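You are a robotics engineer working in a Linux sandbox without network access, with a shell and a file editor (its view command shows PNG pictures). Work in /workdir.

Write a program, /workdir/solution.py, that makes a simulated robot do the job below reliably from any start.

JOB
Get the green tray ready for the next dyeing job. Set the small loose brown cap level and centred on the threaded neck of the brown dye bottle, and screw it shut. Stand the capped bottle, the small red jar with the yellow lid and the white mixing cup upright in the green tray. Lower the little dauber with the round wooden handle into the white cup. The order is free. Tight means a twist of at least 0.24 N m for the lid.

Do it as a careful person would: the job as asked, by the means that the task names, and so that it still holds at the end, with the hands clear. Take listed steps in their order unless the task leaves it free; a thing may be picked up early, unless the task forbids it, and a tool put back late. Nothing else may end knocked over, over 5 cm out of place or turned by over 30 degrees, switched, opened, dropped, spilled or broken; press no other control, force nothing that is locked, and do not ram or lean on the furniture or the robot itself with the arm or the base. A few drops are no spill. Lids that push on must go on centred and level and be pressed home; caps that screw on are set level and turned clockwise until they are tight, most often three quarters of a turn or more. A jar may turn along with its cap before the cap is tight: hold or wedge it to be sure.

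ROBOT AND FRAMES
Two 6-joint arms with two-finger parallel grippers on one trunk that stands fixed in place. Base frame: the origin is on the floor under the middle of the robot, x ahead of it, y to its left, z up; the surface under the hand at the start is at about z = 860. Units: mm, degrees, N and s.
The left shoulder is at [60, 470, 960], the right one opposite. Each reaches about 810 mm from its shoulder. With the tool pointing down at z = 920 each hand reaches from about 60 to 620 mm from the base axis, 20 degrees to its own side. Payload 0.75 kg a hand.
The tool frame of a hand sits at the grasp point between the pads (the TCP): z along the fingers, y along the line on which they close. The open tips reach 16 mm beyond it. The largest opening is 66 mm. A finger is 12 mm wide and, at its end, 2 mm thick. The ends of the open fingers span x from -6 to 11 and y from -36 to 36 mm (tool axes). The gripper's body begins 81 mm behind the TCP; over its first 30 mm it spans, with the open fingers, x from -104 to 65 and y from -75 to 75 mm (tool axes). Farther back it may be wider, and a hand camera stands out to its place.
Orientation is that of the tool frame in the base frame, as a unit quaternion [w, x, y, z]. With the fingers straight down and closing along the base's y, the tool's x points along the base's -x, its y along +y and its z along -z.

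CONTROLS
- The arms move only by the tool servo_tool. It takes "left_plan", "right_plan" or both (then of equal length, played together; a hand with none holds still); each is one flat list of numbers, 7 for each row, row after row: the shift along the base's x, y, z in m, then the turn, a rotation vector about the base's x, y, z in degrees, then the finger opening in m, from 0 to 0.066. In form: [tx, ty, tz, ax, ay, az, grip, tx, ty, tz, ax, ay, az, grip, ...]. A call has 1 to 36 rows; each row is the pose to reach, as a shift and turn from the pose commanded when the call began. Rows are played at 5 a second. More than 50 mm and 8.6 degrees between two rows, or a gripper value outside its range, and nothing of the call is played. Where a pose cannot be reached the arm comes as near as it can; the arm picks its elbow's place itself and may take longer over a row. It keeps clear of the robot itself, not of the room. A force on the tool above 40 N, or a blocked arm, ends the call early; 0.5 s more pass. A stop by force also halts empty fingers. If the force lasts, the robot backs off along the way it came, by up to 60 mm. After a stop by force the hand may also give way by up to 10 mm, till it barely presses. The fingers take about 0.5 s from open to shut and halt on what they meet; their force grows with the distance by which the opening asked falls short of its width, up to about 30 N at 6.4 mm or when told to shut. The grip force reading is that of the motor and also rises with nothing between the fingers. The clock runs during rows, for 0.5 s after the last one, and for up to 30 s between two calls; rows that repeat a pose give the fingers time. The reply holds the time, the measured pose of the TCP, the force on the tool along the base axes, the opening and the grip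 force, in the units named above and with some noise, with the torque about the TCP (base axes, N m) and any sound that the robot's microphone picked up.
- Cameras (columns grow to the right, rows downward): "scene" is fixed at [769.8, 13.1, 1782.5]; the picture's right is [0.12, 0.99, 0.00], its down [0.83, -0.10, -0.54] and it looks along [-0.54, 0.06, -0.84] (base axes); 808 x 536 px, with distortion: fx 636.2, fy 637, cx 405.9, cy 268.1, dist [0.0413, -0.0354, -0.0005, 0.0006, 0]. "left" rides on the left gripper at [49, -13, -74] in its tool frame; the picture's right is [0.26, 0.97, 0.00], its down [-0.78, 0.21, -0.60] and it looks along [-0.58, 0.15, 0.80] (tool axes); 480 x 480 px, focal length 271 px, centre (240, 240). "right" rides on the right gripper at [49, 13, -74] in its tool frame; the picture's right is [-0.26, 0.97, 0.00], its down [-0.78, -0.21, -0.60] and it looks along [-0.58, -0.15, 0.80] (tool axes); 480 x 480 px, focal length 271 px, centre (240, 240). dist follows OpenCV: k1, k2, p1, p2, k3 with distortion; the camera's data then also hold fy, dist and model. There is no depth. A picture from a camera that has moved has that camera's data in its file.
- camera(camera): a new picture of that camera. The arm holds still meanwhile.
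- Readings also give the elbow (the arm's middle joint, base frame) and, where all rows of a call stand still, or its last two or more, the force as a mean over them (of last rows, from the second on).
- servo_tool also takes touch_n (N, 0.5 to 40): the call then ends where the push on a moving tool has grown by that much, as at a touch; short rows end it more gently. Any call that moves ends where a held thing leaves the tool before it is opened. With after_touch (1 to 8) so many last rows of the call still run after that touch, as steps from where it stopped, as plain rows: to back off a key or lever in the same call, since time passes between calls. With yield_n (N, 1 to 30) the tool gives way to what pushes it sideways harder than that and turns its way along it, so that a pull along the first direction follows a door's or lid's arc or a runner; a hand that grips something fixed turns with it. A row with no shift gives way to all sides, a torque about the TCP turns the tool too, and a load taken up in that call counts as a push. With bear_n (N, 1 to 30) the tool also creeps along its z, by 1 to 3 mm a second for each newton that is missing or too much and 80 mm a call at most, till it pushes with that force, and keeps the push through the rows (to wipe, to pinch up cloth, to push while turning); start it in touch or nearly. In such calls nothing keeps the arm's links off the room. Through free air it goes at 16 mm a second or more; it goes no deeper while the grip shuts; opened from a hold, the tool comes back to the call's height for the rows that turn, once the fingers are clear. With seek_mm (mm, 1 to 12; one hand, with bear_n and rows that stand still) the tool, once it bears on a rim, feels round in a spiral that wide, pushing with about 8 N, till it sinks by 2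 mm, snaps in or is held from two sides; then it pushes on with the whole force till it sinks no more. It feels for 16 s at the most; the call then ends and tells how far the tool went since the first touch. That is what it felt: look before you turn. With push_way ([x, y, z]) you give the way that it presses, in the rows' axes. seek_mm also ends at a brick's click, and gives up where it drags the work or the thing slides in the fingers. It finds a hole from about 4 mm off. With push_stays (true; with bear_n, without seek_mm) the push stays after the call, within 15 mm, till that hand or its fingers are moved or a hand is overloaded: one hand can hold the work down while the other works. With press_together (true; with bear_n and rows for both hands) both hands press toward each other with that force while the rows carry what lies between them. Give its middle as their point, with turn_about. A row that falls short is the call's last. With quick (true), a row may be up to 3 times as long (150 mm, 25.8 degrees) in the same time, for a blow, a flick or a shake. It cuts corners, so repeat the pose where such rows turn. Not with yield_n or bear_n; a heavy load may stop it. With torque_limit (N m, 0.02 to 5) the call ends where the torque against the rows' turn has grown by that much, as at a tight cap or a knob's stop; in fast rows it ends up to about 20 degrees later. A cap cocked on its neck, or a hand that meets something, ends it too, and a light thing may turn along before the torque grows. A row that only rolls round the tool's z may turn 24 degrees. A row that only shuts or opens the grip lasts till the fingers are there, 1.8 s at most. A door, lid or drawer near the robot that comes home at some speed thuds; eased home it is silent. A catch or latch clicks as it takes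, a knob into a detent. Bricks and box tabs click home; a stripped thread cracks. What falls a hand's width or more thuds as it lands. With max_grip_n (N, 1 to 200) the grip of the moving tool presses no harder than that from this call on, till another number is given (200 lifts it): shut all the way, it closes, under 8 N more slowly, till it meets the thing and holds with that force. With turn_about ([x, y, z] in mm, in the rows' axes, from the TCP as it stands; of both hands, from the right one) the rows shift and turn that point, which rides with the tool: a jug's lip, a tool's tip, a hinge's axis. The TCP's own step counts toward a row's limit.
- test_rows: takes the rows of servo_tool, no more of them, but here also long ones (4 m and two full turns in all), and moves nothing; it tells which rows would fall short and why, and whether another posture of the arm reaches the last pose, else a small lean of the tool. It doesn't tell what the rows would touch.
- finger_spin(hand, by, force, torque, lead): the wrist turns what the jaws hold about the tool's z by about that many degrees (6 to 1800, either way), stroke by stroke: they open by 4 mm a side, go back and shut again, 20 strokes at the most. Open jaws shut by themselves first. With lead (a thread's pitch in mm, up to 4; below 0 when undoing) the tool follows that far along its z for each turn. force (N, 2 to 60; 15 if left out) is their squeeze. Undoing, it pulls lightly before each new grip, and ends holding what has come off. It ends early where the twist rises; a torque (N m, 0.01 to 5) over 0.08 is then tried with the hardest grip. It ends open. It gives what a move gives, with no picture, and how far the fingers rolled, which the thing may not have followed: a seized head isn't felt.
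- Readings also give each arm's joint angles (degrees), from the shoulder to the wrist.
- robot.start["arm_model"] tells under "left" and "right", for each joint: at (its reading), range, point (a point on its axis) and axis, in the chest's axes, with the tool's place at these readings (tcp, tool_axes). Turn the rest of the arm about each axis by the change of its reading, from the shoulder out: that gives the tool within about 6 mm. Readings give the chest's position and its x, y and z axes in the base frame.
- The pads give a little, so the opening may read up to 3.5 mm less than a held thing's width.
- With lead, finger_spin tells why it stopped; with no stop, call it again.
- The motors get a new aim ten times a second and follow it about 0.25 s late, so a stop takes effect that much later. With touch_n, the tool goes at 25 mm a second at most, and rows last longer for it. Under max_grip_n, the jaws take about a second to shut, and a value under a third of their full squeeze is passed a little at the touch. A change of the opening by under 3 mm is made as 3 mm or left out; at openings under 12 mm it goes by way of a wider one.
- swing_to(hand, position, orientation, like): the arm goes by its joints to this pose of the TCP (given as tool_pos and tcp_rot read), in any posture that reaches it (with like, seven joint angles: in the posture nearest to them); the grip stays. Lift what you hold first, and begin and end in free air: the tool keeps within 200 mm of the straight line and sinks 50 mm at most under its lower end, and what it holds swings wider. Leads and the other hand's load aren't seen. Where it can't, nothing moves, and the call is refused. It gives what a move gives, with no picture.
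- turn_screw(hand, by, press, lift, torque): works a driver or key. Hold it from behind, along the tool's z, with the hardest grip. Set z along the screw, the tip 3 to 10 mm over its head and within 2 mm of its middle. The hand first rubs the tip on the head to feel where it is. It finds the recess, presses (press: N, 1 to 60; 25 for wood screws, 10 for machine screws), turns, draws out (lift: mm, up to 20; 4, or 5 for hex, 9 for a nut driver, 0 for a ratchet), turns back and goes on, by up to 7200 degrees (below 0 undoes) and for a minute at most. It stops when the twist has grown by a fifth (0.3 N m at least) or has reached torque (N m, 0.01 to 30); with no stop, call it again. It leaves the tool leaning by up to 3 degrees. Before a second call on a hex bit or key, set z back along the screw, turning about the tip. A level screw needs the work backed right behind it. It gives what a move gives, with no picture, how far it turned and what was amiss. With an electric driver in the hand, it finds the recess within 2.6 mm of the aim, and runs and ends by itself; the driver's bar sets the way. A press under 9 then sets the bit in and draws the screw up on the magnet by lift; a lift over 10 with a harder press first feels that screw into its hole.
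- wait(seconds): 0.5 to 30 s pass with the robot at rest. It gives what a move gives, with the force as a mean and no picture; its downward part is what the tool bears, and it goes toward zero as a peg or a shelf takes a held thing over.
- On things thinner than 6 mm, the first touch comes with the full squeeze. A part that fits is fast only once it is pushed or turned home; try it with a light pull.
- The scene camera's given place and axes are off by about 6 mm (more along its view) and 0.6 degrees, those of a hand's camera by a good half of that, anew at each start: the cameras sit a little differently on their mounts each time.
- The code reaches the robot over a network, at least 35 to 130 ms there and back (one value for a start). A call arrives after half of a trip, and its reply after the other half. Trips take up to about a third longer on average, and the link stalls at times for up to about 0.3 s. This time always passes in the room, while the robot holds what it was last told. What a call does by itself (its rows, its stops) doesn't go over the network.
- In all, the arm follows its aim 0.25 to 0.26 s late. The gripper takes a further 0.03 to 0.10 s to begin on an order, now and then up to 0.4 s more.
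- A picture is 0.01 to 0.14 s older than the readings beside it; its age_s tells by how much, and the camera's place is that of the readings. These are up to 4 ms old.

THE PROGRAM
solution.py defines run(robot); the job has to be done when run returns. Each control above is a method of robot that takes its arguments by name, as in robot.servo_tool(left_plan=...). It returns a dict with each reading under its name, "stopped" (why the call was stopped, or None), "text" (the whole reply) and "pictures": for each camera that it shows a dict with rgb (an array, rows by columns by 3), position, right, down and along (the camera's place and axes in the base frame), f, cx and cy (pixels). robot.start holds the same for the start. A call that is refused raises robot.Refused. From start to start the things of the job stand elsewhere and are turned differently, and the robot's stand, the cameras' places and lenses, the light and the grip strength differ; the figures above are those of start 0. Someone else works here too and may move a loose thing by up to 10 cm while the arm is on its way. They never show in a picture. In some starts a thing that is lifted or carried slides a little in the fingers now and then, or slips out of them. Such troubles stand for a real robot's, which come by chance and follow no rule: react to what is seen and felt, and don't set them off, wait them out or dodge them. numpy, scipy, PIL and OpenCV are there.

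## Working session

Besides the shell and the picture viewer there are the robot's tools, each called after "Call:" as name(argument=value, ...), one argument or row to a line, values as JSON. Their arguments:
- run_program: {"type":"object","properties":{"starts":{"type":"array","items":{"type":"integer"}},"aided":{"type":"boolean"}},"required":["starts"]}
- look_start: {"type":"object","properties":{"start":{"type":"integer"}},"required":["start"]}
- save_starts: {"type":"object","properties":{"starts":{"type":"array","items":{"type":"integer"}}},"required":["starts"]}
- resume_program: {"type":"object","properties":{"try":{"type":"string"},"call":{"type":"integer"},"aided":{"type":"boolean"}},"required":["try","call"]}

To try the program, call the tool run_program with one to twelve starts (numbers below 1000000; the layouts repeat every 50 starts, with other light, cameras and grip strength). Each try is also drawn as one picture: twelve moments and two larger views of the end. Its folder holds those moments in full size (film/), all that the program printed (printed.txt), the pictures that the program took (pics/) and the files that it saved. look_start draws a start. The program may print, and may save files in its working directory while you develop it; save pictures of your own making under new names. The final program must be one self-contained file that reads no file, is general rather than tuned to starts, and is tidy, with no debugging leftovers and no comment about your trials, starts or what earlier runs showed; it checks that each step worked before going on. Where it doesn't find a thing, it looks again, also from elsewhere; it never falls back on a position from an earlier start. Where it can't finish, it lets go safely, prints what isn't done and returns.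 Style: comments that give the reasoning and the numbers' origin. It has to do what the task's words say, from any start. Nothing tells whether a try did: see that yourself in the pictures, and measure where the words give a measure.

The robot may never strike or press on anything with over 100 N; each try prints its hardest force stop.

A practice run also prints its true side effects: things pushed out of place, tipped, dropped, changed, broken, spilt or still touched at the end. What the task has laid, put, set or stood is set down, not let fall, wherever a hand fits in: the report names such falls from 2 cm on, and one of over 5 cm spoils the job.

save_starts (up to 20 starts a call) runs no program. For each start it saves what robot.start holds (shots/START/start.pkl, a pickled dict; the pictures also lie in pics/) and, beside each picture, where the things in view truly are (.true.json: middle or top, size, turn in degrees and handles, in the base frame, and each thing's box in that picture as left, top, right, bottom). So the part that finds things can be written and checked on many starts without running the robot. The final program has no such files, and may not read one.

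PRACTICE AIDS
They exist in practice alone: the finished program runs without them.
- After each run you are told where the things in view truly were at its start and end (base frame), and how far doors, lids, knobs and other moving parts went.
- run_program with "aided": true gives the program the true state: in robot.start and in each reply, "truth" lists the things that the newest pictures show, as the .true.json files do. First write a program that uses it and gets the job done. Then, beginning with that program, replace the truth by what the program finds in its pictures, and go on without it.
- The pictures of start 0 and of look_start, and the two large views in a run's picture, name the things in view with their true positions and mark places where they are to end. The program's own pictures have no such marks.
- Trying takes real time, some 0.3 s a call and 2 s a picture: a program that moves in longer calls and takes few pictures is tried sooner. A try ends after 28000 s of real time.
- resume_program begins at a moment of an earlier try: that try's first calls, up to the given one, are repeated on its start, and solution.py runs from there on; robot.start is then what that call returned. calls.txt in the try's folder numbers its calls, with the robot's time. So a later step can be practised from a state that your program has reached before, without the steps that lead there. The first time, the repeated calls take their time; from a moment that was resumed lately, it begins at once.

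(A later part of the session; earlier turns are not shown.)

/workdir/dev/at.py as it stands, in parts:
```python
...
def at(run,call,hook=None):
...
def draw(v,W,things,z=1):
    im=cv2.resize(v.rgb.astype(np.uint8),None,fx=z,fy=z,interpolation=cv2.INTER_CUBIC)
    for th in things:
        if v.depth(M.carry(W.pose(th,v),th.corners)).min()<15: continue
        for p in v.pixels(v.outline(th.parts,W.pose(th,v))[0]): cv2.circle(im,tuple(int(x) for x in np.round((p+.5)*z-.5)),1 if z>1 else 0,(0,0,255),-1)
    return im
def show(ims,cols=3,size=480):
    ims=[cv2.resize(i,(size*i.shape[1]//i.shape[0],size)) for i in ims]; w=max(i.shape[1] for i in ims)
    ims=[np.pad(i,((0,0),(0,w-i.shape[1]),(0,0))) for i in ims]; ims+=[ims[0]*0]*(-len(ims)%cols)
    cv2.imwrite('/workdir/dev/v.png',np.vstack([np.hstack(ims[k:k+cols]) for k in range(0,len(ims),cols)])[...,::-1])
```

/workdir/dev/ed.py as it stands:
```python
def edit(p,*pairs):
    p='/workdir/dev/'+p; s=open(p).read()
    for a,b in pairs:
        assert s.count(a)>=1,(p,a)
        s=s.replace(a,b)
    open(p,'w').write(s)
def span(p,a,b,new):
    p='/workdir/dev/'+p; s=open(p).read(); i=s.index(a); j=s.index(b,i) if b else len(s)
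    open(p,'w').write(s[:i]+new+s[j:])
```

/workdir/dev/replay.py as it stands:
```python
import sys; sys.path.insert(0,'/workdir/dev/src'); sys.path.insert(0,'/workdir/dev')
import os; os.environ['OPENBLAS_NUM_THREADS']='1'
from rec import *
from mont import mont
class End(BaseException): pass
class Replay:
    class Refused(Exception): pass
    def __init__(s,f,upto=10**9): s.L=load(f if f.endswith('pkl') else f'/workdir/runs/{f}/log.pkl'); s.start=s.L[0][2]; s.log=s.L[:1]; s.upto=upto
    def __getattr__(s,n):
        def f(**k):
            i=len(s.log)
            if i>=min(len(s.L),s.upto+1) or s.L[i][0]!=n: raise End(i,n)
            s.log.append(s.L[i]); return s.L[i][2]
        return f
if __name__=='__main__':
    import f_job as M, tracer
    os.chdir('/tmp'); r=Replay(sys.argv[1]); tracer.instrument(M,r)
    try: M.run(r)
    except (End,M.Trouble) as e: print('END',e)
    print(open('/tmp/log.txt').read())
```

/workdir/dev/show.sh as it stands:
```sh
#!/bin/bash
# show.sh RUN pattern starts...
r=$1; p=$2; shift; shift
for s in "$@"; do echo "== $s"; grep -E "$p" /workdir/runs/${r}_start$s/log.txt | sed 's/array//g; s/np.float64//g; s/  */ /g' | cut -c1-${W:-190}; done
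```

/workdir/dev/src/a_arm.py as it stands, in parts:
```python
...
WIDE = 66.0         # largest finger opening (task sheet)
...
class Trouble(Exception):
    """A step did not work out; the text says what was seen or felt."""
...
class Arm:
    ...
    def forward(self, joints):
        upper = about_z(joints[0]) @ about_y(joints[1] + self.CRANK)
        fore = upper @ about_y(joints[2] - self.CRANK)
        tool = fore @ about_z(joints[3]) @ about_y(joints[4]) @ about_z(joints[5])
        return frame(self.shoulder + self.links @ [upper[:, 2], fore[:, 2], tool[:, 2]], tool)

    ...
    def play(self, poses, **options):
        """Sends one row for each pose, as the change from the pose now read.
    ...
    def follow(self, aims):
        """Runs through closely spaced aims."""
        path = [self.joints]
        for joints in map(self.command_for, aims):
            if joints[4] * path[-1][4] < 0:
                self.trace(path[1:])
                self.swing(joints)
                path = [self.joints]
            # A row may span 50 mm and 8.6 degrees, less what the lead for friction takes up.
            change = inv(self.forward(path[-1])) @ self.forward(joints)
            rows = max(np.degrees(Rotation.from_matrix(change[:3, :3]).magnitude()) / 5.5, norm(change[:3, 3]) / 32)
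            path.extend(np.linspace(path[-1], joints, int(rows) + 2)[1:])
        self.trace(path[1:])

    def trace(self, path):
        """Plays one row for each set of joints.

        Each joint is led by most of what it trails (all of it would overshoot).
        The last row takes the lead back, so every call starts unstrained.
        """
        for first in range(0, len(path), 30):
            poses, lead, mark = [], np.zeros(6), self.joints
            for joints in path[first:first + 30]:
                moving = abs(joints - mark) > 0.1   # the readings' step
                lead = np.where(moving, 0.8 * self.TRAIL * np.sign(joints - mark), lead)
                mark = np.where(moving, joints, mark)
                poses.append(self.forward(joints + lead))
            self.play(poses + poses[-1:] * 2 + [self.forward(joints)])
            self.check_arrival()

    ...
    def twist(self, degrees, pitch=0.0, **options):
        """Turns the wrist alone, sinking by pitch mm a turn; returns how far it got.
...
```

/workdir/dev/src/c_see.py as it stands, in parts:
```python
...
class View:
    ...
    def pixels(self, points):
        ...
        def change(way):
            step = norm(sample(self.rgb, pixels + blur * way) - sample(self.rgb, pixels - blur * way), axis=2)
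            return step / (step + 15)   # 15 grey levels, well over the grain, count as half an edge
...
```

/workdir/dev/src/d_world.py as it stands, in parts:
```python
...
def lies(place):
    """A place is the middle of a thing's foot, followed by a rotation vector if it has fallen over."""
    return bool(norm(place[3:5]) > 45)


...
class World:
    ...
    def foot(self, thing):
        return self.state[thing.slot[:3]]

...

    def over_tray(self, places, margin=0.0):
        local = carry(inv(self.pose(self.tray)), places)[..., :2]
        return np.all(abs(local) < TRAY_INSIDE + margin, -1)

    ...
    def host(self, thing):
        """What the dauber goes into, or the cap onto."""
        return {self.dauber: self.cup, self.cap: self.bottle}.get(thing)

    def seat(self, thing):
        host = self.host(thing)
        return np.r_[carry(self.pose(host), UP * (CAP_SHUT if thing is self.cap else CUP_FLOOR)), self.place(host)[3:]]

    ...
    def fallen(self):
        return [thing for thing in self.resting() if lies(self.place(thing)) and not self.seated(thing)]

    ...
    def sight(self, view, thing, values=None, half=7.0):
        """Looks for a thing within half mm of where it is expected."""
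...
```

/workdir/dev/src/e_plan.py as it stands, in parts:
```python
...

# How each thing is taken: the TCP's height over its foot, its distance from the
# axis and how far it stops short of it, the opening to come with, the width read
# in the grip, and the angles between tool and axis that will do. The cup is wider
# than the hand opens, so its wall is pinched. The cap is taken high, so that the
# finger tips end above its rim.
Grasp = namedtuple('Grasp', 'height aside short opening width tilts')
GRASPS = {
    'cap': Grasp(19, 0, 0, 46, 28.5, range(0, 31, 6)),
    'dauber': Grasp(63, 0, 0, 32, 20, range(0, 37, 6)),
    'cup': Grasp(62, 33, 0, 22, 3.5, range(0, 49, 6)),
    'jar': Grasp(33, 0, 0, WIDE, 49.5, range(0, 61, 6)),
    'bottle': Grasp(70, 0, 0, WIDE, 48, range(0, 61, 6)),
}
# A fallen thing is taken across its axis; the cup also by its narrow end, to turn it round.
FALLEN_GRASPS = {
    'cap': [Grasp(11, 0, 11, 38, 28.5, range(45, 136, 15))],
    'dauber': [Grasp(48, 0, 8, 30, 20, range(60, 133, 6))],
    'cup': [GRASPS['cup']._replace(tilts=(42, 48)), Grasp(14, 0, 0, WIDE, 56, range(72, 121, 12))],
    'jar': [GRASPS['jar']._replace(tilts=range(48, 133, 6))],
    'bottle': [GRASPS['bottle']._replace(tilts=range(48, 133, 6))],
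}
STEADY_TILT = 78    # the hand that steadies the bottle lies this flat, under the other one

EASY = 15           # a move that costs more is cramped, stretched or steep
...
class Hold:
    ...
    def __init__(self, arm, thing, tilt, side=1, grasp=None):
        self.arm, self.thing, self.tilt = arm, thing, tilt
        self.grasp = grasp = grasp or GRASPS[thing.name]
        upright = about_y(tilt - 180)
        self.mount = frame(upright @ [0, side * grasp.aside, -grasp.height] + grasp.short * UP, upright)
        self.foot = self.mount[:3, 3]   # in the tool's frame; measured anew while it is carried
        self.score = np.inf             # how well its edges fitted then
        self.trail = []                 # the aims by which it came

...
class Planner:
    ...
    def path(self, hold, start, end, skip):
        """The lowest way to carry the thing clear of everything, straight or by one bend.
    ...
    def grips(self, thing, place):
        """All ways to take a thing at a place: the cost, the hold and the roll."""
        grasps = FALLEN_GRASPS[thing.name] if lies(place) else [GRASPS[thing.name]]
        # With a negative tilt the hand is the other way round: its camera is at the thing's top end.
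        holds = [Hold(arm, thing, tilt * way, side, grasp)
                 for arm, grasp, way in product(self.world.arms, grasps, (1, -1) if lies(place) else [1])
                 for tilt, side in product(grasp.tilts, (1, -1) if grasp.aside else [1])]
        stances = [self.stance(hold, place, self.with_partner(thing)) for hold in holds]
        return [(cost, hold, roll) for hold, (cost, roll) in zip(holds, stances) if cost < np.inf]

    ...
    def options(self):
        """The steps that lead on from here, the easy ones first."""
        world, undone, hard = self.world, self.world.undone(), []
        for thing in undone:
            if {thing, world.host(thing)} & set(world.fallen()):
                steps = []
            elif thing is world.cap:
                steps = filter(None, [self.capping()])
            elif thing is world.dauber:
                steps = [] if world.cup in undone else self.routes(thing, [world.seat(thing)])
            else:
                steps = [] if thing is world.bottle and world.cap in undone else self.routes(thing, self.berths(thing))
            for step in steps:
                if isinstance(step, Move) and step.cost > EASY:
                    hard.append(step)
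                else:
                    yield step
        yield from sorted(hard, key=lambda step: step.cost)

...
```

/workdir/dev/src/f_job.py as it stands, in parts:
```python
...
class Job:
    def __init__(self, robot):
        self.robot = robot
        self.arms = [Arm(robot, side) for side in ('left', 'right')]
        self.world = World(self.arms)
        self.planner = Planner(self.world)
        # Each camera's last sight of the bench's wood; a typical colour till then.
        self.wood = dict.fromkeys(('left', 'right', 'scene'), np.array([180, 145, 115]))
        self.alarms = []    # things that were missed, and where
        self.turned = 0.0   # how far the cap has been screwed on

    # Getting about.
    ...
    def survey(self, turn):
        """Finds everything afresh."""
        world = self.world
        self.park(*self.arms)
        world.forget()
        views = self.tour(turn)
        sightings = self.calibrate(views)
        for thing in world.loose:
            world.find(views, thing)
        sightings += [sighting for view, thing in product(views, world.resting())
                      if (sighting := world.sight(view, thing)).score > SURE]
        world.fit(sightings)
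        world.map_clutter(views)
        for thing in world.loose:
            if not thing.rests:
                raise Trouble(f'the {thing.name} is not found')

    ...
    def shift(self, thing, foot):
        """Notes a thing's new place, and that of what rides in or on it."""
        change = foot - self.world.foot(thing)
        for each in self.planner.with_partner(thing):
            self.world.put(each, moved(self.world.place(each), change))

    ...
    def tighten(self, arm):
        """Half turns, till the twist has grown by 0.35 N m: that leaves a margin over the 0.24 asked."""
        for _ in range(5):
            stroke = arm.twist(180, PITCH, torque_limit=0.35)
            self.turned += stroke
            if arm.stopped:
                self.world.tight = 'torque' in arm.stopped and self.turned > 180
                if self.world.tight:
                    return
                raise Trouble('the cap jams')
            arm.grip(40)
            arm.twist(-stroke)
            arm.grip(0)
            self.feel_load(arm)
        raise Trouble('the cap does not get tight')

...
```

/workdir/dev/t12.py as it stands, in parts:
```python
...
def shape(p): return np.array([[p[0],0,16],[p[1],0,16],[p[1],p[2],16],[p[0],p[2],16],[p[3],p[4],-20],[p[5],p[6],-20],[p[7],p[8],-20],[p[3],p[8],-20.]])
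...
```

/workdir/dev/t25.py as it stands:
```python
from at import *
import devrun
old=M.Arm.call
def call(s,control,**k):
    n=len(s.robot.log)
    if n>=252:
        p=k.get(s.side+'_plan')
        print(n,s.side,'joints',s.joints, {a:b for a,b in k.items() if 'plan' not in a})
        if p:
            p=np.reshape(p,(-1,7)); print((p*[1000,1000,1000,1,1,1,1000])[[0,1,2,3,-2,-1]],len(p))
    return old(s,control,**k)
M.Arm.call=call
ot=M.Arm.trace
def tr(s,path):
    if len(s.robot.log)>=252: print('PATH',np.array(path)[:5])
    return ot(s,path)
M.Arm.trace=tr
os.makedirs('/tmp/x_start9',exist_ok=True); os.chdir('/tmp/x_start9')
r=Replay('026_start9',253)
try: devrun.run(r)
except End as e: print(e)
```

```bash
cd /workdir; echo "{}" > dev/mode.txt; cat > dev/e1.py <<'E'
from ed import *
edit('src/a_arm.py',
("""        Each joint is led by most of what it trails (all of it would overshoot).
        The last row takes the lead back, so every call starts unstrained.""",
"""        Each joint is led by most of what it trails (all of it would overshoot).
        Where a joint reverses, its lead changes sides over two rows, so that no
        row gets too long. The last row takes the lead back, so every call starts
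        unstrained."""),
("""            poses, lead, mark = [], np.zeros(6), self.joints
            for joints in path[first:first + 30]:
                moving = abs(joints - mark) > 0.1   # the readings' step
                lead = np.where(moving, 0.8 * self.TRAIL * np.sign(joints - mark), lead)
                mark = np.where(moving, joints, mark)
                poses.append(self.forward(joints + lead))
            self.play(poses + poses[-1:] * 2 + [self.forward(joints)])
""",
"""            poses, way, lead, mark = [], np.zeros(6), np.zeros(6), self.joints
            rows = path[first:first + 30]
            for joints in rows + rows[-1:] * 2:
                moving = abs(joints - mark) > 0.1   # the readings' step
                way, mark = np.where(moving, [np.sign(joints - mark), joints], [way, mark])
                lead += np.clip(way - lead, -1, 1)
                poses.append(self.forward(joints + 0.8 * self.TRAIL * lead))
            self.play(poses + [self.forward(joints)])
"""),
("/ 5.5, norm(change[:3, 3]) / 32)","/ 5.5, norm(change[:3, 3]) / 31)"),
)
span('src/e_plan.py',"# How each thing is taken","STEADY_TILT",'''# How each thing is taken: the TCP's height over its foot, its distance from the
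# axis and how far it stops short of it, the opening to come with, the width read
# in the grip, and the angles between tool and axis that will do. The cup is wider
# than the hand opens, so its wall is pinched. The cap is taken high, so that the
# finger tips end above its rim. The dauber is taken as deep as the fingers will
# later fit into the cup, which is less when they are tilted.
Grasp = namedtuple('Grasp', 'height aside short opening width tilts')
GRASPS = {
    'cap': [Grasp(19, 0, 0, 46, 28.5, [0, 6, 12, 18, 24, 30])],
    'dauber': [Grasp(min(54 + tilt / 2, 63), 0, 0, 27, 20, [tilt]) for tilt in range(0, 37, 6)],
    'cup': [Grasp(62, 33, 0, 22, 3.5, range(0, 49, 6))],
    'jar': [Grasp(33, 0, 0, WIDE, 49.5, range(0, 61, 6))],
    'bottle': [Grasp(70, 0, 0, WIDE, 48, range(0, 61, 6))],
}
# A fallen thing is taken across its axis; the cup also by its narrow end, to turn it round.
FALLEN_GRASPS = {
    'cap': [Grasp(11, 0, 11, 38, 28.5, range(45, 136, 15))],
    'dauber': [Grasp(48, 0, 8, 30, 20, range(60, 133, 6))],
    'cup': [Grasp(62, 33, 0, 22, 3.5, [42, 48]), Grasp(14, 0, 0, WIDE, 56, range(72, 121, 12))],
    'jar': [Grasp(33, 0, 0, WIDE, 49.5, range(48, 133, 6))],
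    'bottle': [Grasp(70, 0, 0, WIDE, 48, range(48, 133, 6))],
}
''')
edit('src/e_plan.py',("[0, 6, 12, 18, 24, 30]","range(0, 31, 6)"),
("grasp or GRASPS[thing.name]","grasp or GRASPS[thing.name][0]"),
("grasps = FALLEN_GRASPS[thing.name] if lies(place) else [GRASPS[thing.name]]","grasps = (FALLEN_GRASPS if lies(place) else GRASPS)[thing.name]"),
("""        for thing in undone:
            if {thing, world.host(thing)} & set(world.fallen()):
""","""        for thing in undone:
            if {thing, world.host(thing)} & {*world.fallen(), *world.missing()}:
"""))
edit('src/d_world.py',("""    def over_tray(self""","""    def missing(self):
        return [thing for thing in self.loose if not thing.rests]

    def over_tray(self"""))
edit('src/f_job.py',("""        for thing in world.loose:
            if not thing.rests:
                raise Trouble(f'the {thing.name} is not found')
""","""        # What three surveys in a row do not show may be hidden or gone: the rest is done meanwhile.
        self.searches = self.searches + 1 if world.missing() else 0
        if 0 < self.searches < 3:
            raise Trouble(f'the {world.missing()[0].name} is not found')
"""),
("""        self.turned = 0.0   # how far the cap has been screwed on
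""","""        self.searches = 0   # surveys in a row that did not find everything
        self.turned = 0.0   # how far the cap has been screwed on
"""),
("""                if self.world.tight:
                    return
                raise Trouble('the cap jams')
""","""                if self.world.tight:
                    return
                self.turned += arm.twist(-stroke, PITCH)    # undone, it can drop level again
                raise Trouble('the cap jams')
"""))
E
dev/py e1.py && dev/py lint.py; dev/py t25.py | tail -9; cat solution.py
```

```text
attr? set() name? set()
unused set() long []
(3, 'servo_tool')
import sys; sys.path.insert(0,'/workdir/dev'); sys.path.insert(0,'/workdir/dev/src')
from devrun import run
```

Call:
run_program(
  starts=[20,21,22,23,24,25],
  aided=true,
)

```text
start 20: the program ran to its end; ended at 642 s after 323 calls; force stops 0; side effects: none; picture: runs/027_start20/film.png
truly, at the start (base frame, mm): leather dye bottle middle [271.0, 64.0, 924.0], turned 19.0 degrees; finished work tray top [405.0, -226.0, 863.0], turned 90.0 degrees; shoe cream jar middle [538.0, 132.0, 890.0], turned -7.0 degrees; mixing cup middle [237.0, -383.0, 898.0], turned 35.0 degrees; polish dauber middle [261.0, -239.0, 895.0], turned -175.0 degrees; finished work tray middle [405.0, -226.0, 872.0], turned 90.0 degrees; lid middle [260.0, -126.0, 868.0], turned 90.0 degrees; polish tin middle [520.0, -296.0, 872.0], turned -61.0 degrees; polish tin middle [520.0, -381.0, 872.0], turned -25.0 degrees; dusty shoe middle [551.0, 570.0, 902.0], turned -86.0 degrees; open polish tin middle [530.0, -96.0, 867.0], turned -90.0 degrees
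truly, at the end (base frame, mm): leather dye bottle middle [405.0, -223.0, 928.0], turned 15.0 degrees; finished work tray top [405.0, -226.0, 863.0], turned 90.0 degrees; shoe cream jar middle [405.0, -143.0, 894.0], turned -28.0 degrees; mixing cup middle [406.0, -303.0, 902.0], turned 7.0 degrees; polish dauber middle [407.0, -301.0, 903.0], turned 163.0 degrees; lid middle [405.0, -223.0, 988.0], turned 125.0 degrees; polish tin middle [520.0, -381.0, 872.0], turned -25.0 degrees; dusty shoe middle [551.0, 570.0, 902.0], turned -86.0 degrees; finished work tray middle [405.0, -226.0, 872.0], turned 90.0 degrees; polish tin middle [520.0, -296.0, 872.0], turned -61.0 degrees
truly, parts that move: brush drawer slides from 0 (shut) to 336 (open) mm: 0 at the start, 0 to 0 on the way, 0 at the end; polish drawer slides from 0 (shut) to 336 (open) mm: 0 at the start, 0 to 0 on the way, 0 at the end; heel tip drawer slides from 0 (shut) to 336 (open) mm: 0 at the start, 0 to 0 on the way, 0 at the end; dye drawer slides from 0 (shut) to 336 (open) mm: 0 at the start, 0 to 0 on the way, 0 at the end; sealer timer dial turns from 0 (shut) to 180 (open) degrees: 0 at the start, 0 to 0 on the way, 0 at the end; foil stamper switch turns from 0 (shut) to 70 (open) degrees: 0 at the start, 0 to 0 on the way, 0 at the end; foil stamper ram slides from 0 (shut) to 40 (open) mm: 0 at the start, 0 to 0 on the way, 0 at the end; sealer arm turns from 0 (shut) to 38 (open) degrees: -0 at the start, -0 to -0 on the way, -0 at the end
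Looking again: the cup is not seen where it should be.
Done: bottle shut tight; bottle, jar and cup in the tray; dauber in the cup.

start 21: the program ran to its end; ended at 1618 s after 598 calls; force stops 0; side effects: none; picture: runs/027_start21/film.png
truly, at the start (base frame, mm): leather dye bottle middle [440.0, -38.0, 924.0], turned 156.0 degrees; finished work tray top [455.0, -222.0, 863.0], turned 90.0 degrees; shoe cream jar middle [618.0, -3.0, 890.0], turned 115.0 degrees; mixing cup middle [293.0, -329.0, 898.0], turned -98.0 degrees; polish dauber middle [348.0, -204.0, 895.0], turned 101.0 degrees; lid middle [310.0, -122.0, 868.0], turned 90.0 degrees; finished work tray middle [455.0, -222.0, 872.0], turned 90.0 degrees; polish tin middle [570.0, -292.0, 872.0], turned -61.0 degrees; polish tin middle [570.0, -377.0, 872.0], turned -25.0 degrees; dusty shoe middle [601.0, 620.0, 902.0], turned -86.0 degrees; buckle drawer middle [435.0, 535.0, 740.0], slid to 0.0 (shut 0.0, open 336.0)
truly, at the end (base frame, mm): leather dye bottle middle [454.0, -226.0, 928.0], turned 137.0 degrees; finished work tray top [456.0, -228.0, 863.0], turned 89.0 degrees; shoe cream jar middle [439.0, 74.0, 890.0], turned 0.0 degrees; mixing cup middle [452.0, -309.0, 902.0], turned -122.0 degrees; polish dauber middle [451.0, -309.0, 903.0], turned 92.0 degrees; lid middle [454.0, -226.0, 988.0], turned -122.0 degrees; polish tin middle [570.0, -377.0, 872.0], turned -25.0 degrees; finished work tray middle [456.0, -228.0, 872.0], turned 89.0 degrees; dusty shoe middle [601.0, 620.0, 902.0], turned -86.0 degrees; polish tin middle [570.0, -292.0, 872.0], turned -61.0 degrees; brush drawer middle [435.0, -403.0, 740.0], slid to 0.0 (shut 0.0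, open 336.0)
truly, parts that move: buckle drawer slides from 0 (shut) to 336 (open) mm: 0 at the start, 0 to 0 on the way, 0 at the end; brush drawer slides from 0 (shut) to 336 (open) mm: 0 at the start, 0 to 0 on the way, 0 at the end; heel tip drawer slides from 0 (shut) to 336 (open) mm: 0 at the start, 0 to 0 on the way, 0 at the end; polish drawer slides from 0 (shut) to 336 (open) mm: 0 at the start, 0 to 0 on the way, 0 at the end; sealer timer dial turns from 0 (shut) to 180 (open) degrees: 0 at the start, 0 to 0 on the way, 0 at the end; dye drawer slides from 0 (shut) to 336 (open) mm: 0 at the start, 0 to 0 on the way, 0 at the end; sealer arm turns from 0 (shut) to 38 (open) degrees: -0 at the start, -0 to -0 on the way, -0 at the end; foil stamper switch turns from 0 (shut) to 70 (open) degrees: 0 at the start, 0 to 0 on the way, 0 at the end
Looking again: the right arm did not arrive: stopped in row 6 (right hand): the held thing left the tool; the commanded pose is now the measured one.
Looking again: the cap is not seen where it should be.
Looking again: the left arm did not arrive: stopped in row 6 (left hand): the held thing left the tool; the commanded pose is now the measured one.
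Looking again: no hand has room to go on.
Looking again: no hand has room to go on.
Looking again: no hand has room to go on.
Looking again: no hand has room to go on.
Looking again: no hand has room to go on.
Looking again: no hand has room to go on.
Looking again: no hand has room to go on.
Looking again: no hand has room to go on.
Looking again: no hand has room to go on.
Looking again: no hand has room to go on.
Not done: jar

start 22: the program ran to its end; ended at 544 s after 306 calls; force stops 0; side effects: none; picture: runs/027_start22/film.png
truly, at the start (base frame, mm): leather dye bottle middle [281.0, -37.0, 924.0], turned -111.0 degrees; finished work tray top [455.0, -223.0, 863.0], turned 90.0 degrees; shoe cream jar middle [458.0, 178.0, 890.0], turned 6.0 degrees; mixing cup middle [314.0, -285.0, 898.0], turned 25.0 degrees; polish dauber middle [285.0, -199.0, 895.0], turned -15.0 degrees; finished work tray middle [455.0, -223.0, 872.0], turned 90.0 degrees; polish tin middle [570.0, -378.0, 872.0], turned -25.0 degrees; polish tin middle [570.0, -293.0, 872.0], turned -61.0 degrees; dusty shoe middle [601.0, 620.0, 902.0], turned -86.0 degrees; lid middle [310.0, -123.0, 868.0], turned 90.0 degrees; open polish tin middle [580.0, -93.0, 867.0], turned -90.0 degrees; button pack middle [720.0, -343.0, 863.0], turned -91.0 degrees
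truly, at the end (base frame, mm): leather dye bottle middle [455.0, -143.0, 928.0], turned -128.0 degrees; finished work tray top [455.0, -223.0, 863.0], turned 90.0 degrees; shoe cream jar middle [454.0, -220.0, 894.0], turned -36.0 degrees; mixing cup middle [454.0, -295.0, 902.0], turned 19.0 degrees; polish dauber middle [456.0, -296.0, 903.0], turned -44.0 degrees; polish tin middle [570.0, -378.0, 872.0], turned -25.0 degrees; lid middle [455.0, -143.0, 988.0], turned 145.0 degrees; finished work tray middle [455.0, -223.0, 872.0], turned 90.0 degrees; polish tin middle [570.0, -293.0, 872.0], turned -61.0 degrees; brush drawer middle [435.0, -403.0, 740.0], slid to 0.0 (shut 0.0, open 336.0)
truly, parts that move: brush drawer slides from 0 (shut) to 336 (open) mm: 0 at the start, 0 to 0 on the way, 0 at the end; sealer timer dial turns from 0 (shut) to 180 (open) degrees: 0 at the start, 0 to 0 on the way, 0 at the end; polish drawer slides from 0 (shut) to 336 (open) mm: 0 at the start, 0 to 0 on the way, 0 at the end; dye drawer slides from 0 (shut) to 336 (open) mm: 0 at the start, 0 to 0 on the way, 0 at the end
Done: bottle shut tight; bottle, jar and cup in the tray; dauber in the cup.

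start 23: the program ran to its end; ended at 490 s after 279 calls; force stops 0; side effects: none; picture: runs/027_start23/film.png
truly, at the start (base frame, mm): leather dye bottle middle [288.0, 97.0, 924.0], turned 115.0 degrees; finished work tray top [405.0, -181.0, 863.0], turned 90.0 degrees; shoe cream jar middle [349.0, -10.0, 890.0], turned -7.0 degrees; mixing cup middle [339.0, -390.0, 898.0], turned 116.0 degrees; polish dauber middle [227.0, -228.0, 895.0], turned -57.0 degrees; finished work tray middle [405.0, -181.0, 872.0], turned 90.0 degrees; lid middle [260.0, -81.0, 868.0], turned 90.0 degrees; polish tin middle [520.0, -336.0, 872.0], turned -25.0 degrees; polish tin middle [520.0, -251.0, 872.0], turned -61.0 degrees; dusty shoe middle [551.0, 670.0, 902.0], turned -86.0 degrees; buckle drawer middle [384.0, 585.0, 740.0], slid to 0.0 (shut 0.0, open 336.0)
truly, at the end (base frame, mm): leather dye bottle middle [405.0, -101.0, 928.0], turned 95.0 degrees; finished work tray top [405.0, -181.0, 863.0], turned 90.0 degrees; shoe cream jar middle [405.0, -180.0, 894.0], turned -40.0 degrees; mixing cup middle [399.0, -264.0, 902.0], turned 116.0 degrees; polish dauber middle [398.0, -265.0, 903.0], turned -82.0 degrees; polish tin middle [520.0, -336.0, 872.0], turned -25.0 degrees; dusty shoe middle [551.0, 670.0, 902.0], turned -86.0 degrees; polish tin middle [520.0, -251.0, 872.0], turned -61.0 degrees; finished work tray middle [405.0, -181.0, 872.0], turned 90.0 degrees; lid middle [405.0, -101.0, 988.0], turned 155.0 degrees
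truly, parts that move: buckle drawer slides from 0 (shut) to 336 (open) mm: 0 at the start, 0 to 0 on the way, 0 at the end; brush drawer slides from 0 (shut) to 336 (open) mm: 0 at the start, 0 to 0 on the way, 0 at the end; heel tip drawer slides from 0 (shut) to 336 (open) mm: 0 at the start, 0 to 0 on the way, 0 at the end; polish drawer slides from 0 (shut) to 336 (open) mm: 0 at the start, 0 to 0 on the way, 0 at the end; dye drawer slides from 0 (shut) to 336 (open) mm: 0 at the start, 0 to 0 on the way, 0 at the end; sealer timer dial turns from 0 (shut) to 180 (open) degrees: 0 at the start, 0 to 0 on the way, 0 at the end
Looking again: the bottle is not seen where it should be.
Done: bottle shut tight; bottle, jar and cup in the tray; dauber in the cup.

start 24: the program ran to its end; ended at 599 s after 319 calls; force stops 0; side effects: none; picture: runs/027_start24/film.png
truly, at the start (base frame, mm): leather dye bottle middle [301.0, 329.0, 924.0], turned -152.0 degrees; finished work tray top [405.0, 54.0, 863.0], turned 90.0 degrees; shoe cream jar middle [506.0, 319.0, 890.0], turned -71.0 degrees; mixing cup middle [237.0, -179.0, 898.0], turned -1.0 degrees; polish dauber middle [268.0, 97.0, 895.0], turned -34.0 degrees; lid middle [260.0, 154.0, 868.0], turned 90.0 degrees; finished work tray middle [405.0, 54.0, 872.0], turned 90.0 degrees; polish tin middle [520.0, -16.0, 872.0], turned -61.0 degrees; polish tin middle [520.0, -101.0, 872.0], turned -25.0 degrees; open polish tin middle [530.0, 184.0, 867.0], turned -90.0 degrees; polish drawer middle [385.0, 266.0, 740.0], slid to 0.0 (shut 0.0, open 336.0); brush drawer middle [385.0, -203.0, 740.0], slid to 0.0 (shut 0.0, open 336.0)
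truly, at the end (base frame, mm): leather dye bottle middle [404.0, 134.0, 928.0], turned -171.0 degrees; shoe cream jar middle [405.0, 56.0, 894.0], turned -99.0 degrees; mixing cup middle [401.0, -17.0, 902.0], turned 1.0 degrees; polish dauber middle [404.0, -19.0, 903.0], turned -29.0 degrees; lid middle [404.0, 134.0, 988.0], turned 135.0 degrees; faded bag flap middle [650.0, 410.0, 862.0], turned -90.0 degrees; polish drawer middle [385.0, 266.0, 740.0], slid to 0.0 (shut 0.0, open 336.0)
truly, parts that move: polish drawer slides from 0 (shut) to 336 (open) mm: 0 at the start, 0 to 0 on the way, 0 at the end; brush drawer slides from 0 (shut) to 336 (open) mm: 0 at the start, 0 to 0 on the way, 0 at the end; sealer timer dial turns from 0 (shut) to 180 (open) degrees: 0 at the start, 0 to 0 on the way, 0 at the end; foil stamper switch turns from 0 (shut) to 70 (open) degrees: 0 at the start, 0 to 0 on the way, 0 at the end; sealer arm turns from 0 (shut) to 38 (open) degrees: -0 at the start, -0 to -0 on the way, -0 at the end; heel tip drawer slides from 0 (shut) to 336 (open) mm: 0 at the start, 0 to 0 on the way, 0 at the end; dye drawer slides from 0 (shut) to 336 (open) mm: 0 at the start, 0 to 0 on the way, 0 at the end
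Looking again: the cup is not seen where it should be.
Done: bottle shut tight; bottle, jar and cup in the tray; dauber in the cup.

start 25: the program ran to its end; ended at 693 s after 358 calls; force stops 0; side effects: none; picture: runs/027_start25/film.png
truly, at the start (base frame, mm): leather dye bottle middle [398.0, -83.0, 924.0], turned 165.0 degrees; finished work tray top [405.0, -262.0, 863.0], turned 90.0 degrees; shoe cream jar middle [502.0, 119.0, 890.0], turned -48.0 degrees; mixing cup middle [258.0, -394.0, 898.0], turned 97.0 degrees; polish dauber middle [236.0, -284.0, 895.0], turned -129.0 degrees; dusty shoe middle [551.0, 570.0, 902.0], turned -86.0 degrees; finished work tray middle [405.0, -262.0, 872.0], turned 90.0 degrees; lid middle [260.0, -162.0, 868.0], turned 90.0 degrees; polish tin middle [520.0, -417.0, 872.0], turned -25.0 degrees; polish tin middle [520.0, -332.0, 872.0], turned -61.0 degrees; buckle drawer middle [385.0, 485.0, 740.0], slid to 0.0 (shut 0.0, open 336.0); brush drawer middle [385.0, -453.0, 740.0], slid to 0.0 (shut 0.0, open 336.0); stiffened felt disc middle [685.0, 586.0, 861.0], turned -90.0 degrees; stiffened felt disc middle [685.0, 648.0, 861.0], turned -90.0 degrees; open polish tin middle [530.0, -132.0, 867.0], turned -90.0 degrees; card holder middle [730.0, 350.0, 862.0], turned -95.0 degrees
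truly, at the end (base frame, mm): leather dye bottle middle [405.0, -183.0, 928.0], turned 163.0 degrees; finished work tray top [405.0, -262.0, 863.0], turned 90.0 degrees; shoe cream jar middle [405.0, -258.0, 894.0], turned -111.0 degrees; mixing cup middle [399.0, -335.0, 902.0], turned 116.0 degrees; polish dauber middle [402.0, -334.0, 903.0], turned -142.0 degrees; lid middle [405.0, -183.0, 988.0], turned -112.0 degrees; polish tin middle [520.0, -417.0, 872.0], turned -25.0 degrees; finished work tray middle [405.0, -262.0, 872.0], turned 90.0 degrees; polish tin middle [520.0, -332.0, 872.0], turned -61.0 degrees; dusty shoe middle [551.0, 570.0, 902.0], turned -86.0 degrees; brush drawer middle [385.0, -453.0, 740.0], slid to 0.0 (shut 0.0, open 336.0); buckle drawer middle [385.0, 485.0, 740.0], slid to 0.0 (shut 0.0, open 336.0)
truly, parts that move: buckle drawer slides from 0 (shut) to 336 (open) mm: 0 at the start, 0 to 0 on the way, 0 at the end; brush drawer slides from 0 (shut) to 336 (open) mm: 0 at the start, 0 to 0 on the way, 0 at the end; polish drawer slides from 0 (shut) to 336 (open) mm: 0 at the start, 0 to 0 on the way, 0 at the end; sealer timer dial turns from 0 (shut) to 180 (open) degrees: 0 at the start, 0 to 0 on the way, 0 at the end; foil stamper switch turns from 0 (shut) to 70 (open) degrees: 0 at the start, 0 to 0 on the way, 0 at the end; heel tip drawer slides from 0 (shut) to 336 (open) mm: 0 at the start, 0 to 0 on the way, 0 at the end
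Looking again: the cap is not found.
Done: bottle shut tight; bottle, jar and cup in the tray; dauber in the cup.
```

```bash
cd /workdir; W=170 dev/show.sh 027 'STEP|TROUBLE in (follow|check|next|seat|survey)|find (jar|cap|bottle)|load (jar|cap)' 21 | head -70; W=150 dev/show.sh 027 'STEP|TROUBLE in (follow|check|next|seat|survey)|find cap' 25 20
```

```text
== 21
[25] find jar True [615.3 0.9 860. ] [618. -3. 890.] [0.56, 0.3]
[25] find bottle True [435.8 -34.8 860. ] [440. -38. 924.] [0.44, 0.21]
[25] find cap True [ 306.2 -119.3 860. ] [ 310. -122. 868.] [0.63, 0.22]
[25] STEP ('cup', 'right', 0, (0, 0), ([ 452.2, -295.2, 863. ]), 2, (966.9995185510724))
[53] STEP ('dauber', 'right', 0, (0, 0), ([ 453.3, -297.8, 870. ]), 5, (1013.9995985686827))
[87] STEP ('bottle', 'right', 24, (0, 0), ([ 315., -220., 860.]), 4, (972.0003686244391))
[103] TROUBLE in follow the right arm did not arrive: stopped in row 6 (right hand): the held thing left the tool; the commanded pose is now the measured one
[129] find jar True [616.4 1.3 860. ] [618. -3. 890.] [0.55, 0.27]
[129] find bottle True [408.7 -60.3 860. ] [411. -65. 924.] [0.41, 0.18]
[129] find cap True [ 307.7 -119.3 860. ] [ 310. -122. 868.] [0.61, 0.21]
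[129] STEP ('bottle', 'right', 12, (0, 0), ([ 315., -220., 860.]), 4, (978.0001066727905))
[160] STEP ('right', 45)
[172] load cap 0.45 [ 0.5 -0.2 -0.6 0. 0.1]
[174] load cap 0.4 [ 0.6 -0.3 -0.9 0.1 0.2]
[185] load cap 0.42 [ 0.5 -0.3 -0.7 0.1 0.2]
[196] TROUBLE in seat the cap is not seen where it should be
[220] find jar True [614.3 2.7 860. ] [618. -3. 890.] [0.56, 0.28]
[220] find bottle True [ 326.1 -232.7 860. ] [ 329. -237. 924.] [0.42, 0.2]
[220] find cap True [ 325.6 -234.6 976. ] [ 329. -237. 986.] [0.6, 0.22]
[220] STEP ('right', 0)
[250] STEP ('bottle', 'right', 0, (0, -30), ([ 450.2, -214.3, 863. ]), 3, (974.9980776376879))
[282] STEP ('jar', 'left', 60, (0, 0), ([ 449.9, -136.6, 863. ]), 21, (943.9971240222183))
[301] load jar 0.32 [ 6.7 0. -2.2 0. -5.7]
[303] load jar 0.35 [ 6.7 -0. -2.2 0.3 -5.5]
[304] TROUBLE in follow the left arm did not arrive: stopped in row 6 (left hand): the held thing left the tool; the commanded pose is now the measured one
[330] find jar True [508.8 -56.6 885.8 -15.6 -88.6 0. ] [485. -55. 885.] [0.52, 0.44]
[330] find bottle True [ 449.4 -218.5 863. ] [ 453. -221. 928.] [0.35, 0.2]
[330] find cap True [ 449.6 -218.1 979. ] [ 453. -221. 988.] [0.55, 0.2]
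[330] STEP ('jar', 'right', 48, (0, 0), ([435., 80., 860.]), 15, (941.0))
[391] find jar True [433. 78.8 860. ] [439. 74. 890.] [0.53, 0.29]
[391] find bottle True [ 451.6 -223.1 863. ] [ 454. -226. 928.] [0.33, 0.19]
[391] find cap True [ 450.8 -222.9 979. ] [ 454. -226. 988.] [0.53, 0.23]
[391] TROUBLE in next_step no hand has room to go on
[414] find jar True [433.9 79.8 860. ] [439. 74. 890.] [0.54, 0.28]
[414] find bottle True [ 451.2 -222.7 863. ] [ 454. -226. 928.] [0.34, 0.21]
[414] find cap True [ 450.9 -221.6 979. ] [ 454. -226. 988.] [0.55, 0.21]
[414] TROUBLE in next_step no hand has room to go on
[437] find jar True [434. 78.6 860. ] [439. 74. 890.] [0.55, 0.29]
[437] find bottle True [ 450.8 -222.9 863. ] [ 454. -226. 928.] [0.34, 0.19]
[437] find cap True [ 450.4 -222.9 979. ] [ 454. -226. 988.] [0.54, 0.21]
[437] TROUBLE in next_step no hand has room to go on
[460] find jar True [433.9 76.9 860. ] [439. 74. 890.] [0.53, 0.28]
[460] find bottle True [ 452.2 -223.8 863. ] [ 454. -226. 928.] [0.33, 0.19]
[460] find cap True [ 450.7 -223. 979. ] [ 454. -226. 988.] [0.54, 0.22]
[460] TROUBLE in next_step no hand has room to go on
[483] find jar True [433.4 78.4 860. ] [439. 74. 890.] [0.54, 0.29]
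[483] find bottle True [ 450.7 -223. 863. ] [ 454. -226. 928.] [0.33, 0.22]
[483] find cap True [ 450.4 -221.8 979. ] [ 454. -226. 988.] [0.55, 0.21]
[483] TROUBLE in next_step no hand has room to go on
[506] find jar True [433.2 77.7 860. ] [439. 74. 890.] [0.53, 0.27]
[506] find bottle True [ 452. -221.8 863. ] [ 454. -226. 928.] [0.33, 0.21]
[506] find cap True [ 450.4 -221.8 979. ] [ 454. -226. 988.] [0.55, 0.21]
[506] TROUBLE in next_step no hand has room to go on
[529] find jar True [432.2 79.4 860. ] [439. 74. 890.] [0.53, 0.28]
[529] find bottle True [ 451.7 -223.3 863. ] [ 454. -226. 928.] [0.34, 0.21]
[529] find cap True [ 449.9 -221.9 979. ] [ 454. -226. 988.] [0.54, 0.21]
[529] TROUBLE in next_step no hand has room to go on
[552] find jar True [432.7 77.5 860. ] [439. 74. 890.] [0.55, 0.28]
[552] find bottle True [ 449.9 -223.5 863. ] [ 454. -226. 928.] [0.33, 0.2]
[552] find cap True [ 449.4 -221.9 979. ] [ 454. -226. 988.] [0.55, 0.2]
[552] TROUBLE in next_step no hand has room to go on
[575] find jar True [433.9 77.2 860. ] [439. 74. 890.] [0.54, 0.27]
[575] find bottle True [ 451.8 -223.8 863. ] [ 454. -226. 928.] [0.32, 0.2]
[575] find cap True [ 450.8 -223.1 979. ] [ 454. -226. 988.] [0.54, 0.22]
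[575] TROUBLE in next_step no hand has room to go on
[598] find jar True [432.9 79.7 860. ] [439. 74. 890.] [0.54, 0.3]
[598] find bottle True [ 451.1 -223.4 863. ] [ 454. -226. 928.] [0.32, 0.21]
[598] find cap True [ 450.2 -221.7 979. ] [ 454. -226. 988.] [0.54, 0.19]
[598] TROUBLE in next_step no hand has room to go on
== 25
[25] find cap True [ 255.2 -161.3 860. ] [ 260. -162. 868.] [0.62, 0.22]
[25] STEP ('jar', 'left', 18, (0, 0), ([265., 0., 860.]), 2, (905.0000352953247))
[52] STEP ('jar', 'right', 6, (0, 0), ([ 401.4, -260.3, 863. ]), 3, (937.9991681147684))
[89] STEP ('cup', 'right', 0, (0, 0), ([ 401.5, -338.2, 863. ]), 2, (967.0001034320715))
[117] STEP ('dauber', 'right', 0, (0, 0), ([ 400.8, -333.9, 870. ]), 5, (1014.0002050524095))
[146] STEP ('bottle', 'right', 6, (0, 0), ([265., -60., 860.]), 1, (942.0005991531783))
[174] STEP ('right', 60)
[248] STEP ('right', 0)
[280] STEP ('bottle', 'right', 0, (0, -15), ([ 402.8, -182.6, 863. ]), 2, (974.99803075734))
[335] find cap False [0. 0. 0.] [ 405. -183. 988.] [0.21, 0.2]
[335] TROUBLE in survey the cap is not found
[358] find cap True [ 399.3 -183.3 979. ] [ 405. -183. 988.] [0.54, 0.22]
== 20
[25] find cap True [ 260.6 -124.8 860. ] [ 260. -126. 868.] [0.6, 0.21]
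[25] STEP ('cup', 'right', 0, (0, 0), ([ 407.5, -300.8, 863. ]), 2, (967.0000302331927))
[55] find cap True [ 260.9 -125.5 860. ] [ 260. -126. 868.] [0.63, 0.22]
[55] STEP ('cup', 'right', 0, (0, 0), ([ 407.3, -301.1, 863. ]), 2, (966.9999765693728))
[84] STEP ('dauber', 'right', 0, (0, 0), ([ 408.8, -302.1, 870. ]), 5, (1014.0001609669142))
[113] STEP ('cap', 'right', 24, (0, 0), ([390., 60., 860.]), 17, (939.0002358547084))
[141] STEP ('left', -45)
[171] STEP ('left', 0)
[202] STEP ('jar', 'left', 48, (0, 0), ([ 407.1, -144.7, 863. ]), 18, (937.9984419296176))
[238] STEP ('bottle', 'left', 6, (0, 0), ([270., 0., 860.]), 1, (942.0))
[262] STEP ('bottle', 'right', 0, (0, -30), ([ 407.5, -222.9, 863. ]), 5, (974.9990646197556))
[323] find cap True [ 406.6 -222.3 979. ] [ 405. -223. 988.] [0.54, 0.22]
```

View /workdir/runs/027_start21/film.png

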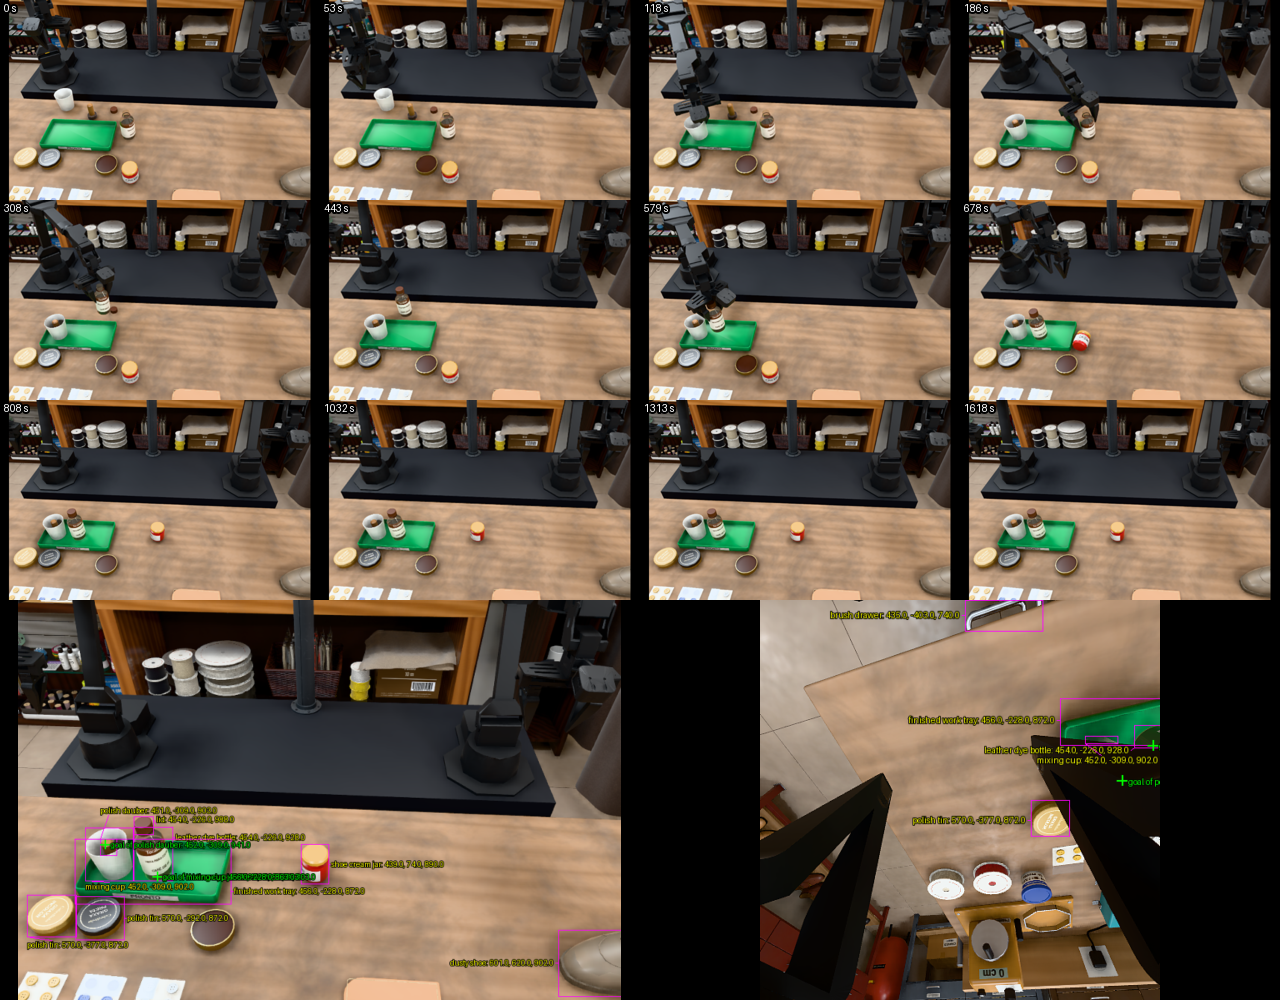

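```bash
cd /workdir; W=170 dev/show.sh 027 '^\[(33[0-9])\]' 25; W=170 dev/show.sh 027 '^\[(1[789][0-9])\]' 21; cat > dev/t29.py <<'E'
from at import *
J,r,v=at('027_start25',335); W=J.world
W.put(W.cap,W.seat(W.cap))
ims=[]
for x in v[-11:]:
    s=W.sight(x,W.cap,W.state[W.cap.slot],10); b=W.sight(x,W.bottle,W.state[W.bottle.slot],10)
    print(x.name,round(s.score,2),round(s.share,2),s.shift[:2],round(b.score,2),round(b.share,2),b.shift[:2])
    if b.share>0.5:
        im=draw(x,W,[W.bottle,W.cap,W.tray],2); c=np.int32(x.pixels(W.foot(W.bottle)+[0,0,70])*2).clip(200,[im.shape[1]-200,im.shape[0]-200]); ims.append(im[c[1]-200:c[1]+200,c[0]-200:c[0]+200])
show(ims,4,320)
E
dev/py t29.py
```

```text
== 25
[335] find tray True [ 397.7 -262.1 860. ] [ 405. -262. 872.] [0.74, 0.71]
[335] find cup True [ 393.7 -336.7 863. ] [ 399. -335. 902.] [0.46, 0.28]
[335] find jar True [ 400.1 -258.4 863. ] [ 405. -258. 894.] [0.44, 0.36]
[335] find bottle True [ 96. 542.1 886.3 -30.8 84.6 0. ] [ 405. -183. 928.] [0.35, 0.34]
[335] find dauber True [ 396.8 -334.4 870. ] [ 402. -334. 903.] [0.44, 0.41]
[335] find cap False [0. 0. 0.] [ 405. -183. 988.] [0.21, 0.2]
[335] TROUBLE in survey the cap is not found
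[336] find tray True [ 403. -254. 860.] [ 405. -262. 872.] [0.74, 0.72]
== 21
[172] load cap 0.45 [ 0.5 -0.2 -0.6 0. 0.1]
[172] look ('bottle', ([ 315.3, -220.7, 860. ]), ([ 317., -224., 924.]))
[172] neck [315.55, -220.58, 986.89] cap [0.48, -0.17, -0.59, 0.03, 0.13, -0.0] [ 317. -224. 924.]
[174] load cap 0.4 [ 0.6 -0.3 -0.9 0.1 0.2]
[174] neck [315.57, -220.57, 987.88] cap [0.64, -0.26, -0.9, 0.09, 0.19, -0.0] [ 317. -224. 924.]
[179] settle right [ 314.9 -220.8 1010.8 0. 0. 0. ] miss [-0.1 -0.1 0.5 -0. 0. -0. ] F [-0.7 -0.9 0. ]
[183] lower [ 1.3 1.3 13.2 0.7 -0.4 -0.1] F [ 2.8 4.1 12.9] [ 317. -223. 996.]
[185] load cap 0.42 [ 0.5 -0.3 -0.7 0.1 0.2]
[185] neck [315.71, -220.54, 987.89] cap [0.51, -0.29, -0.71, 0.11, 0.21, -0.0] [ 317. -224. 924.]
[187] settle right [ 315.1 -220.7 1010.6 0. 0. 0. ] miss [-0.5 -0.2 -1. -0.3 -0.2 0. ] F [-8.2 -6.9 -3.1]
[193] lower [ 0.7 0.5 3.9 0.6 -0.1 0. ] F [-2.3 -2.9 10.6] [ 316. -224. 987.]
[194] grip right (46,) 45.9 [ 315.7 -220.6 997.5 0.5 -0.1 0.1]
[196] TROUBLE in look the cap is not seen where it should be
[196] TROUBLE in seat the cap is not seen where it should be
[198] find tray True [ 446. -223. 860.] [ 455. -222. 872.] [0.78, 0.5]
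Looking again: the cap is not found.
END (336, 'camera')
scene 0.0 0.0 [0. 0.] 0.0 0.0 [0. 0.]
left 0.0 0.0 [0. 0.] 0.0 0.0 [0. 0.]
left 0.0 0.0 [0. 0.] 0.0 0.0 [0. 0.]
left 0.0 0.0 [0. 0.] 0.0 0.0 [0. 0.]
left 0.0 0.0 [0. 0.] 0.0 0.0 [0. 0.]
left 0.0 0.0 [0. 0.] 0.0 0.0 [0. 0.]
right 0.0 0.0 [0. 0.] 0.0 0.0 [0. 0.]
right 0.01 1.0 [-10.5   0. ] 0.01 1.0 [11.5 -3.8]
right 0.0 0.0 [0. 0.] 0.0 0.0 [0. 0.]
right 0.0 0.0 [0. 0.] 0.0 0.0 [0. 0.]
right 0.08 1.0 [10.6 10.6] 0.01 1.0 [  0.  -11.5]
```

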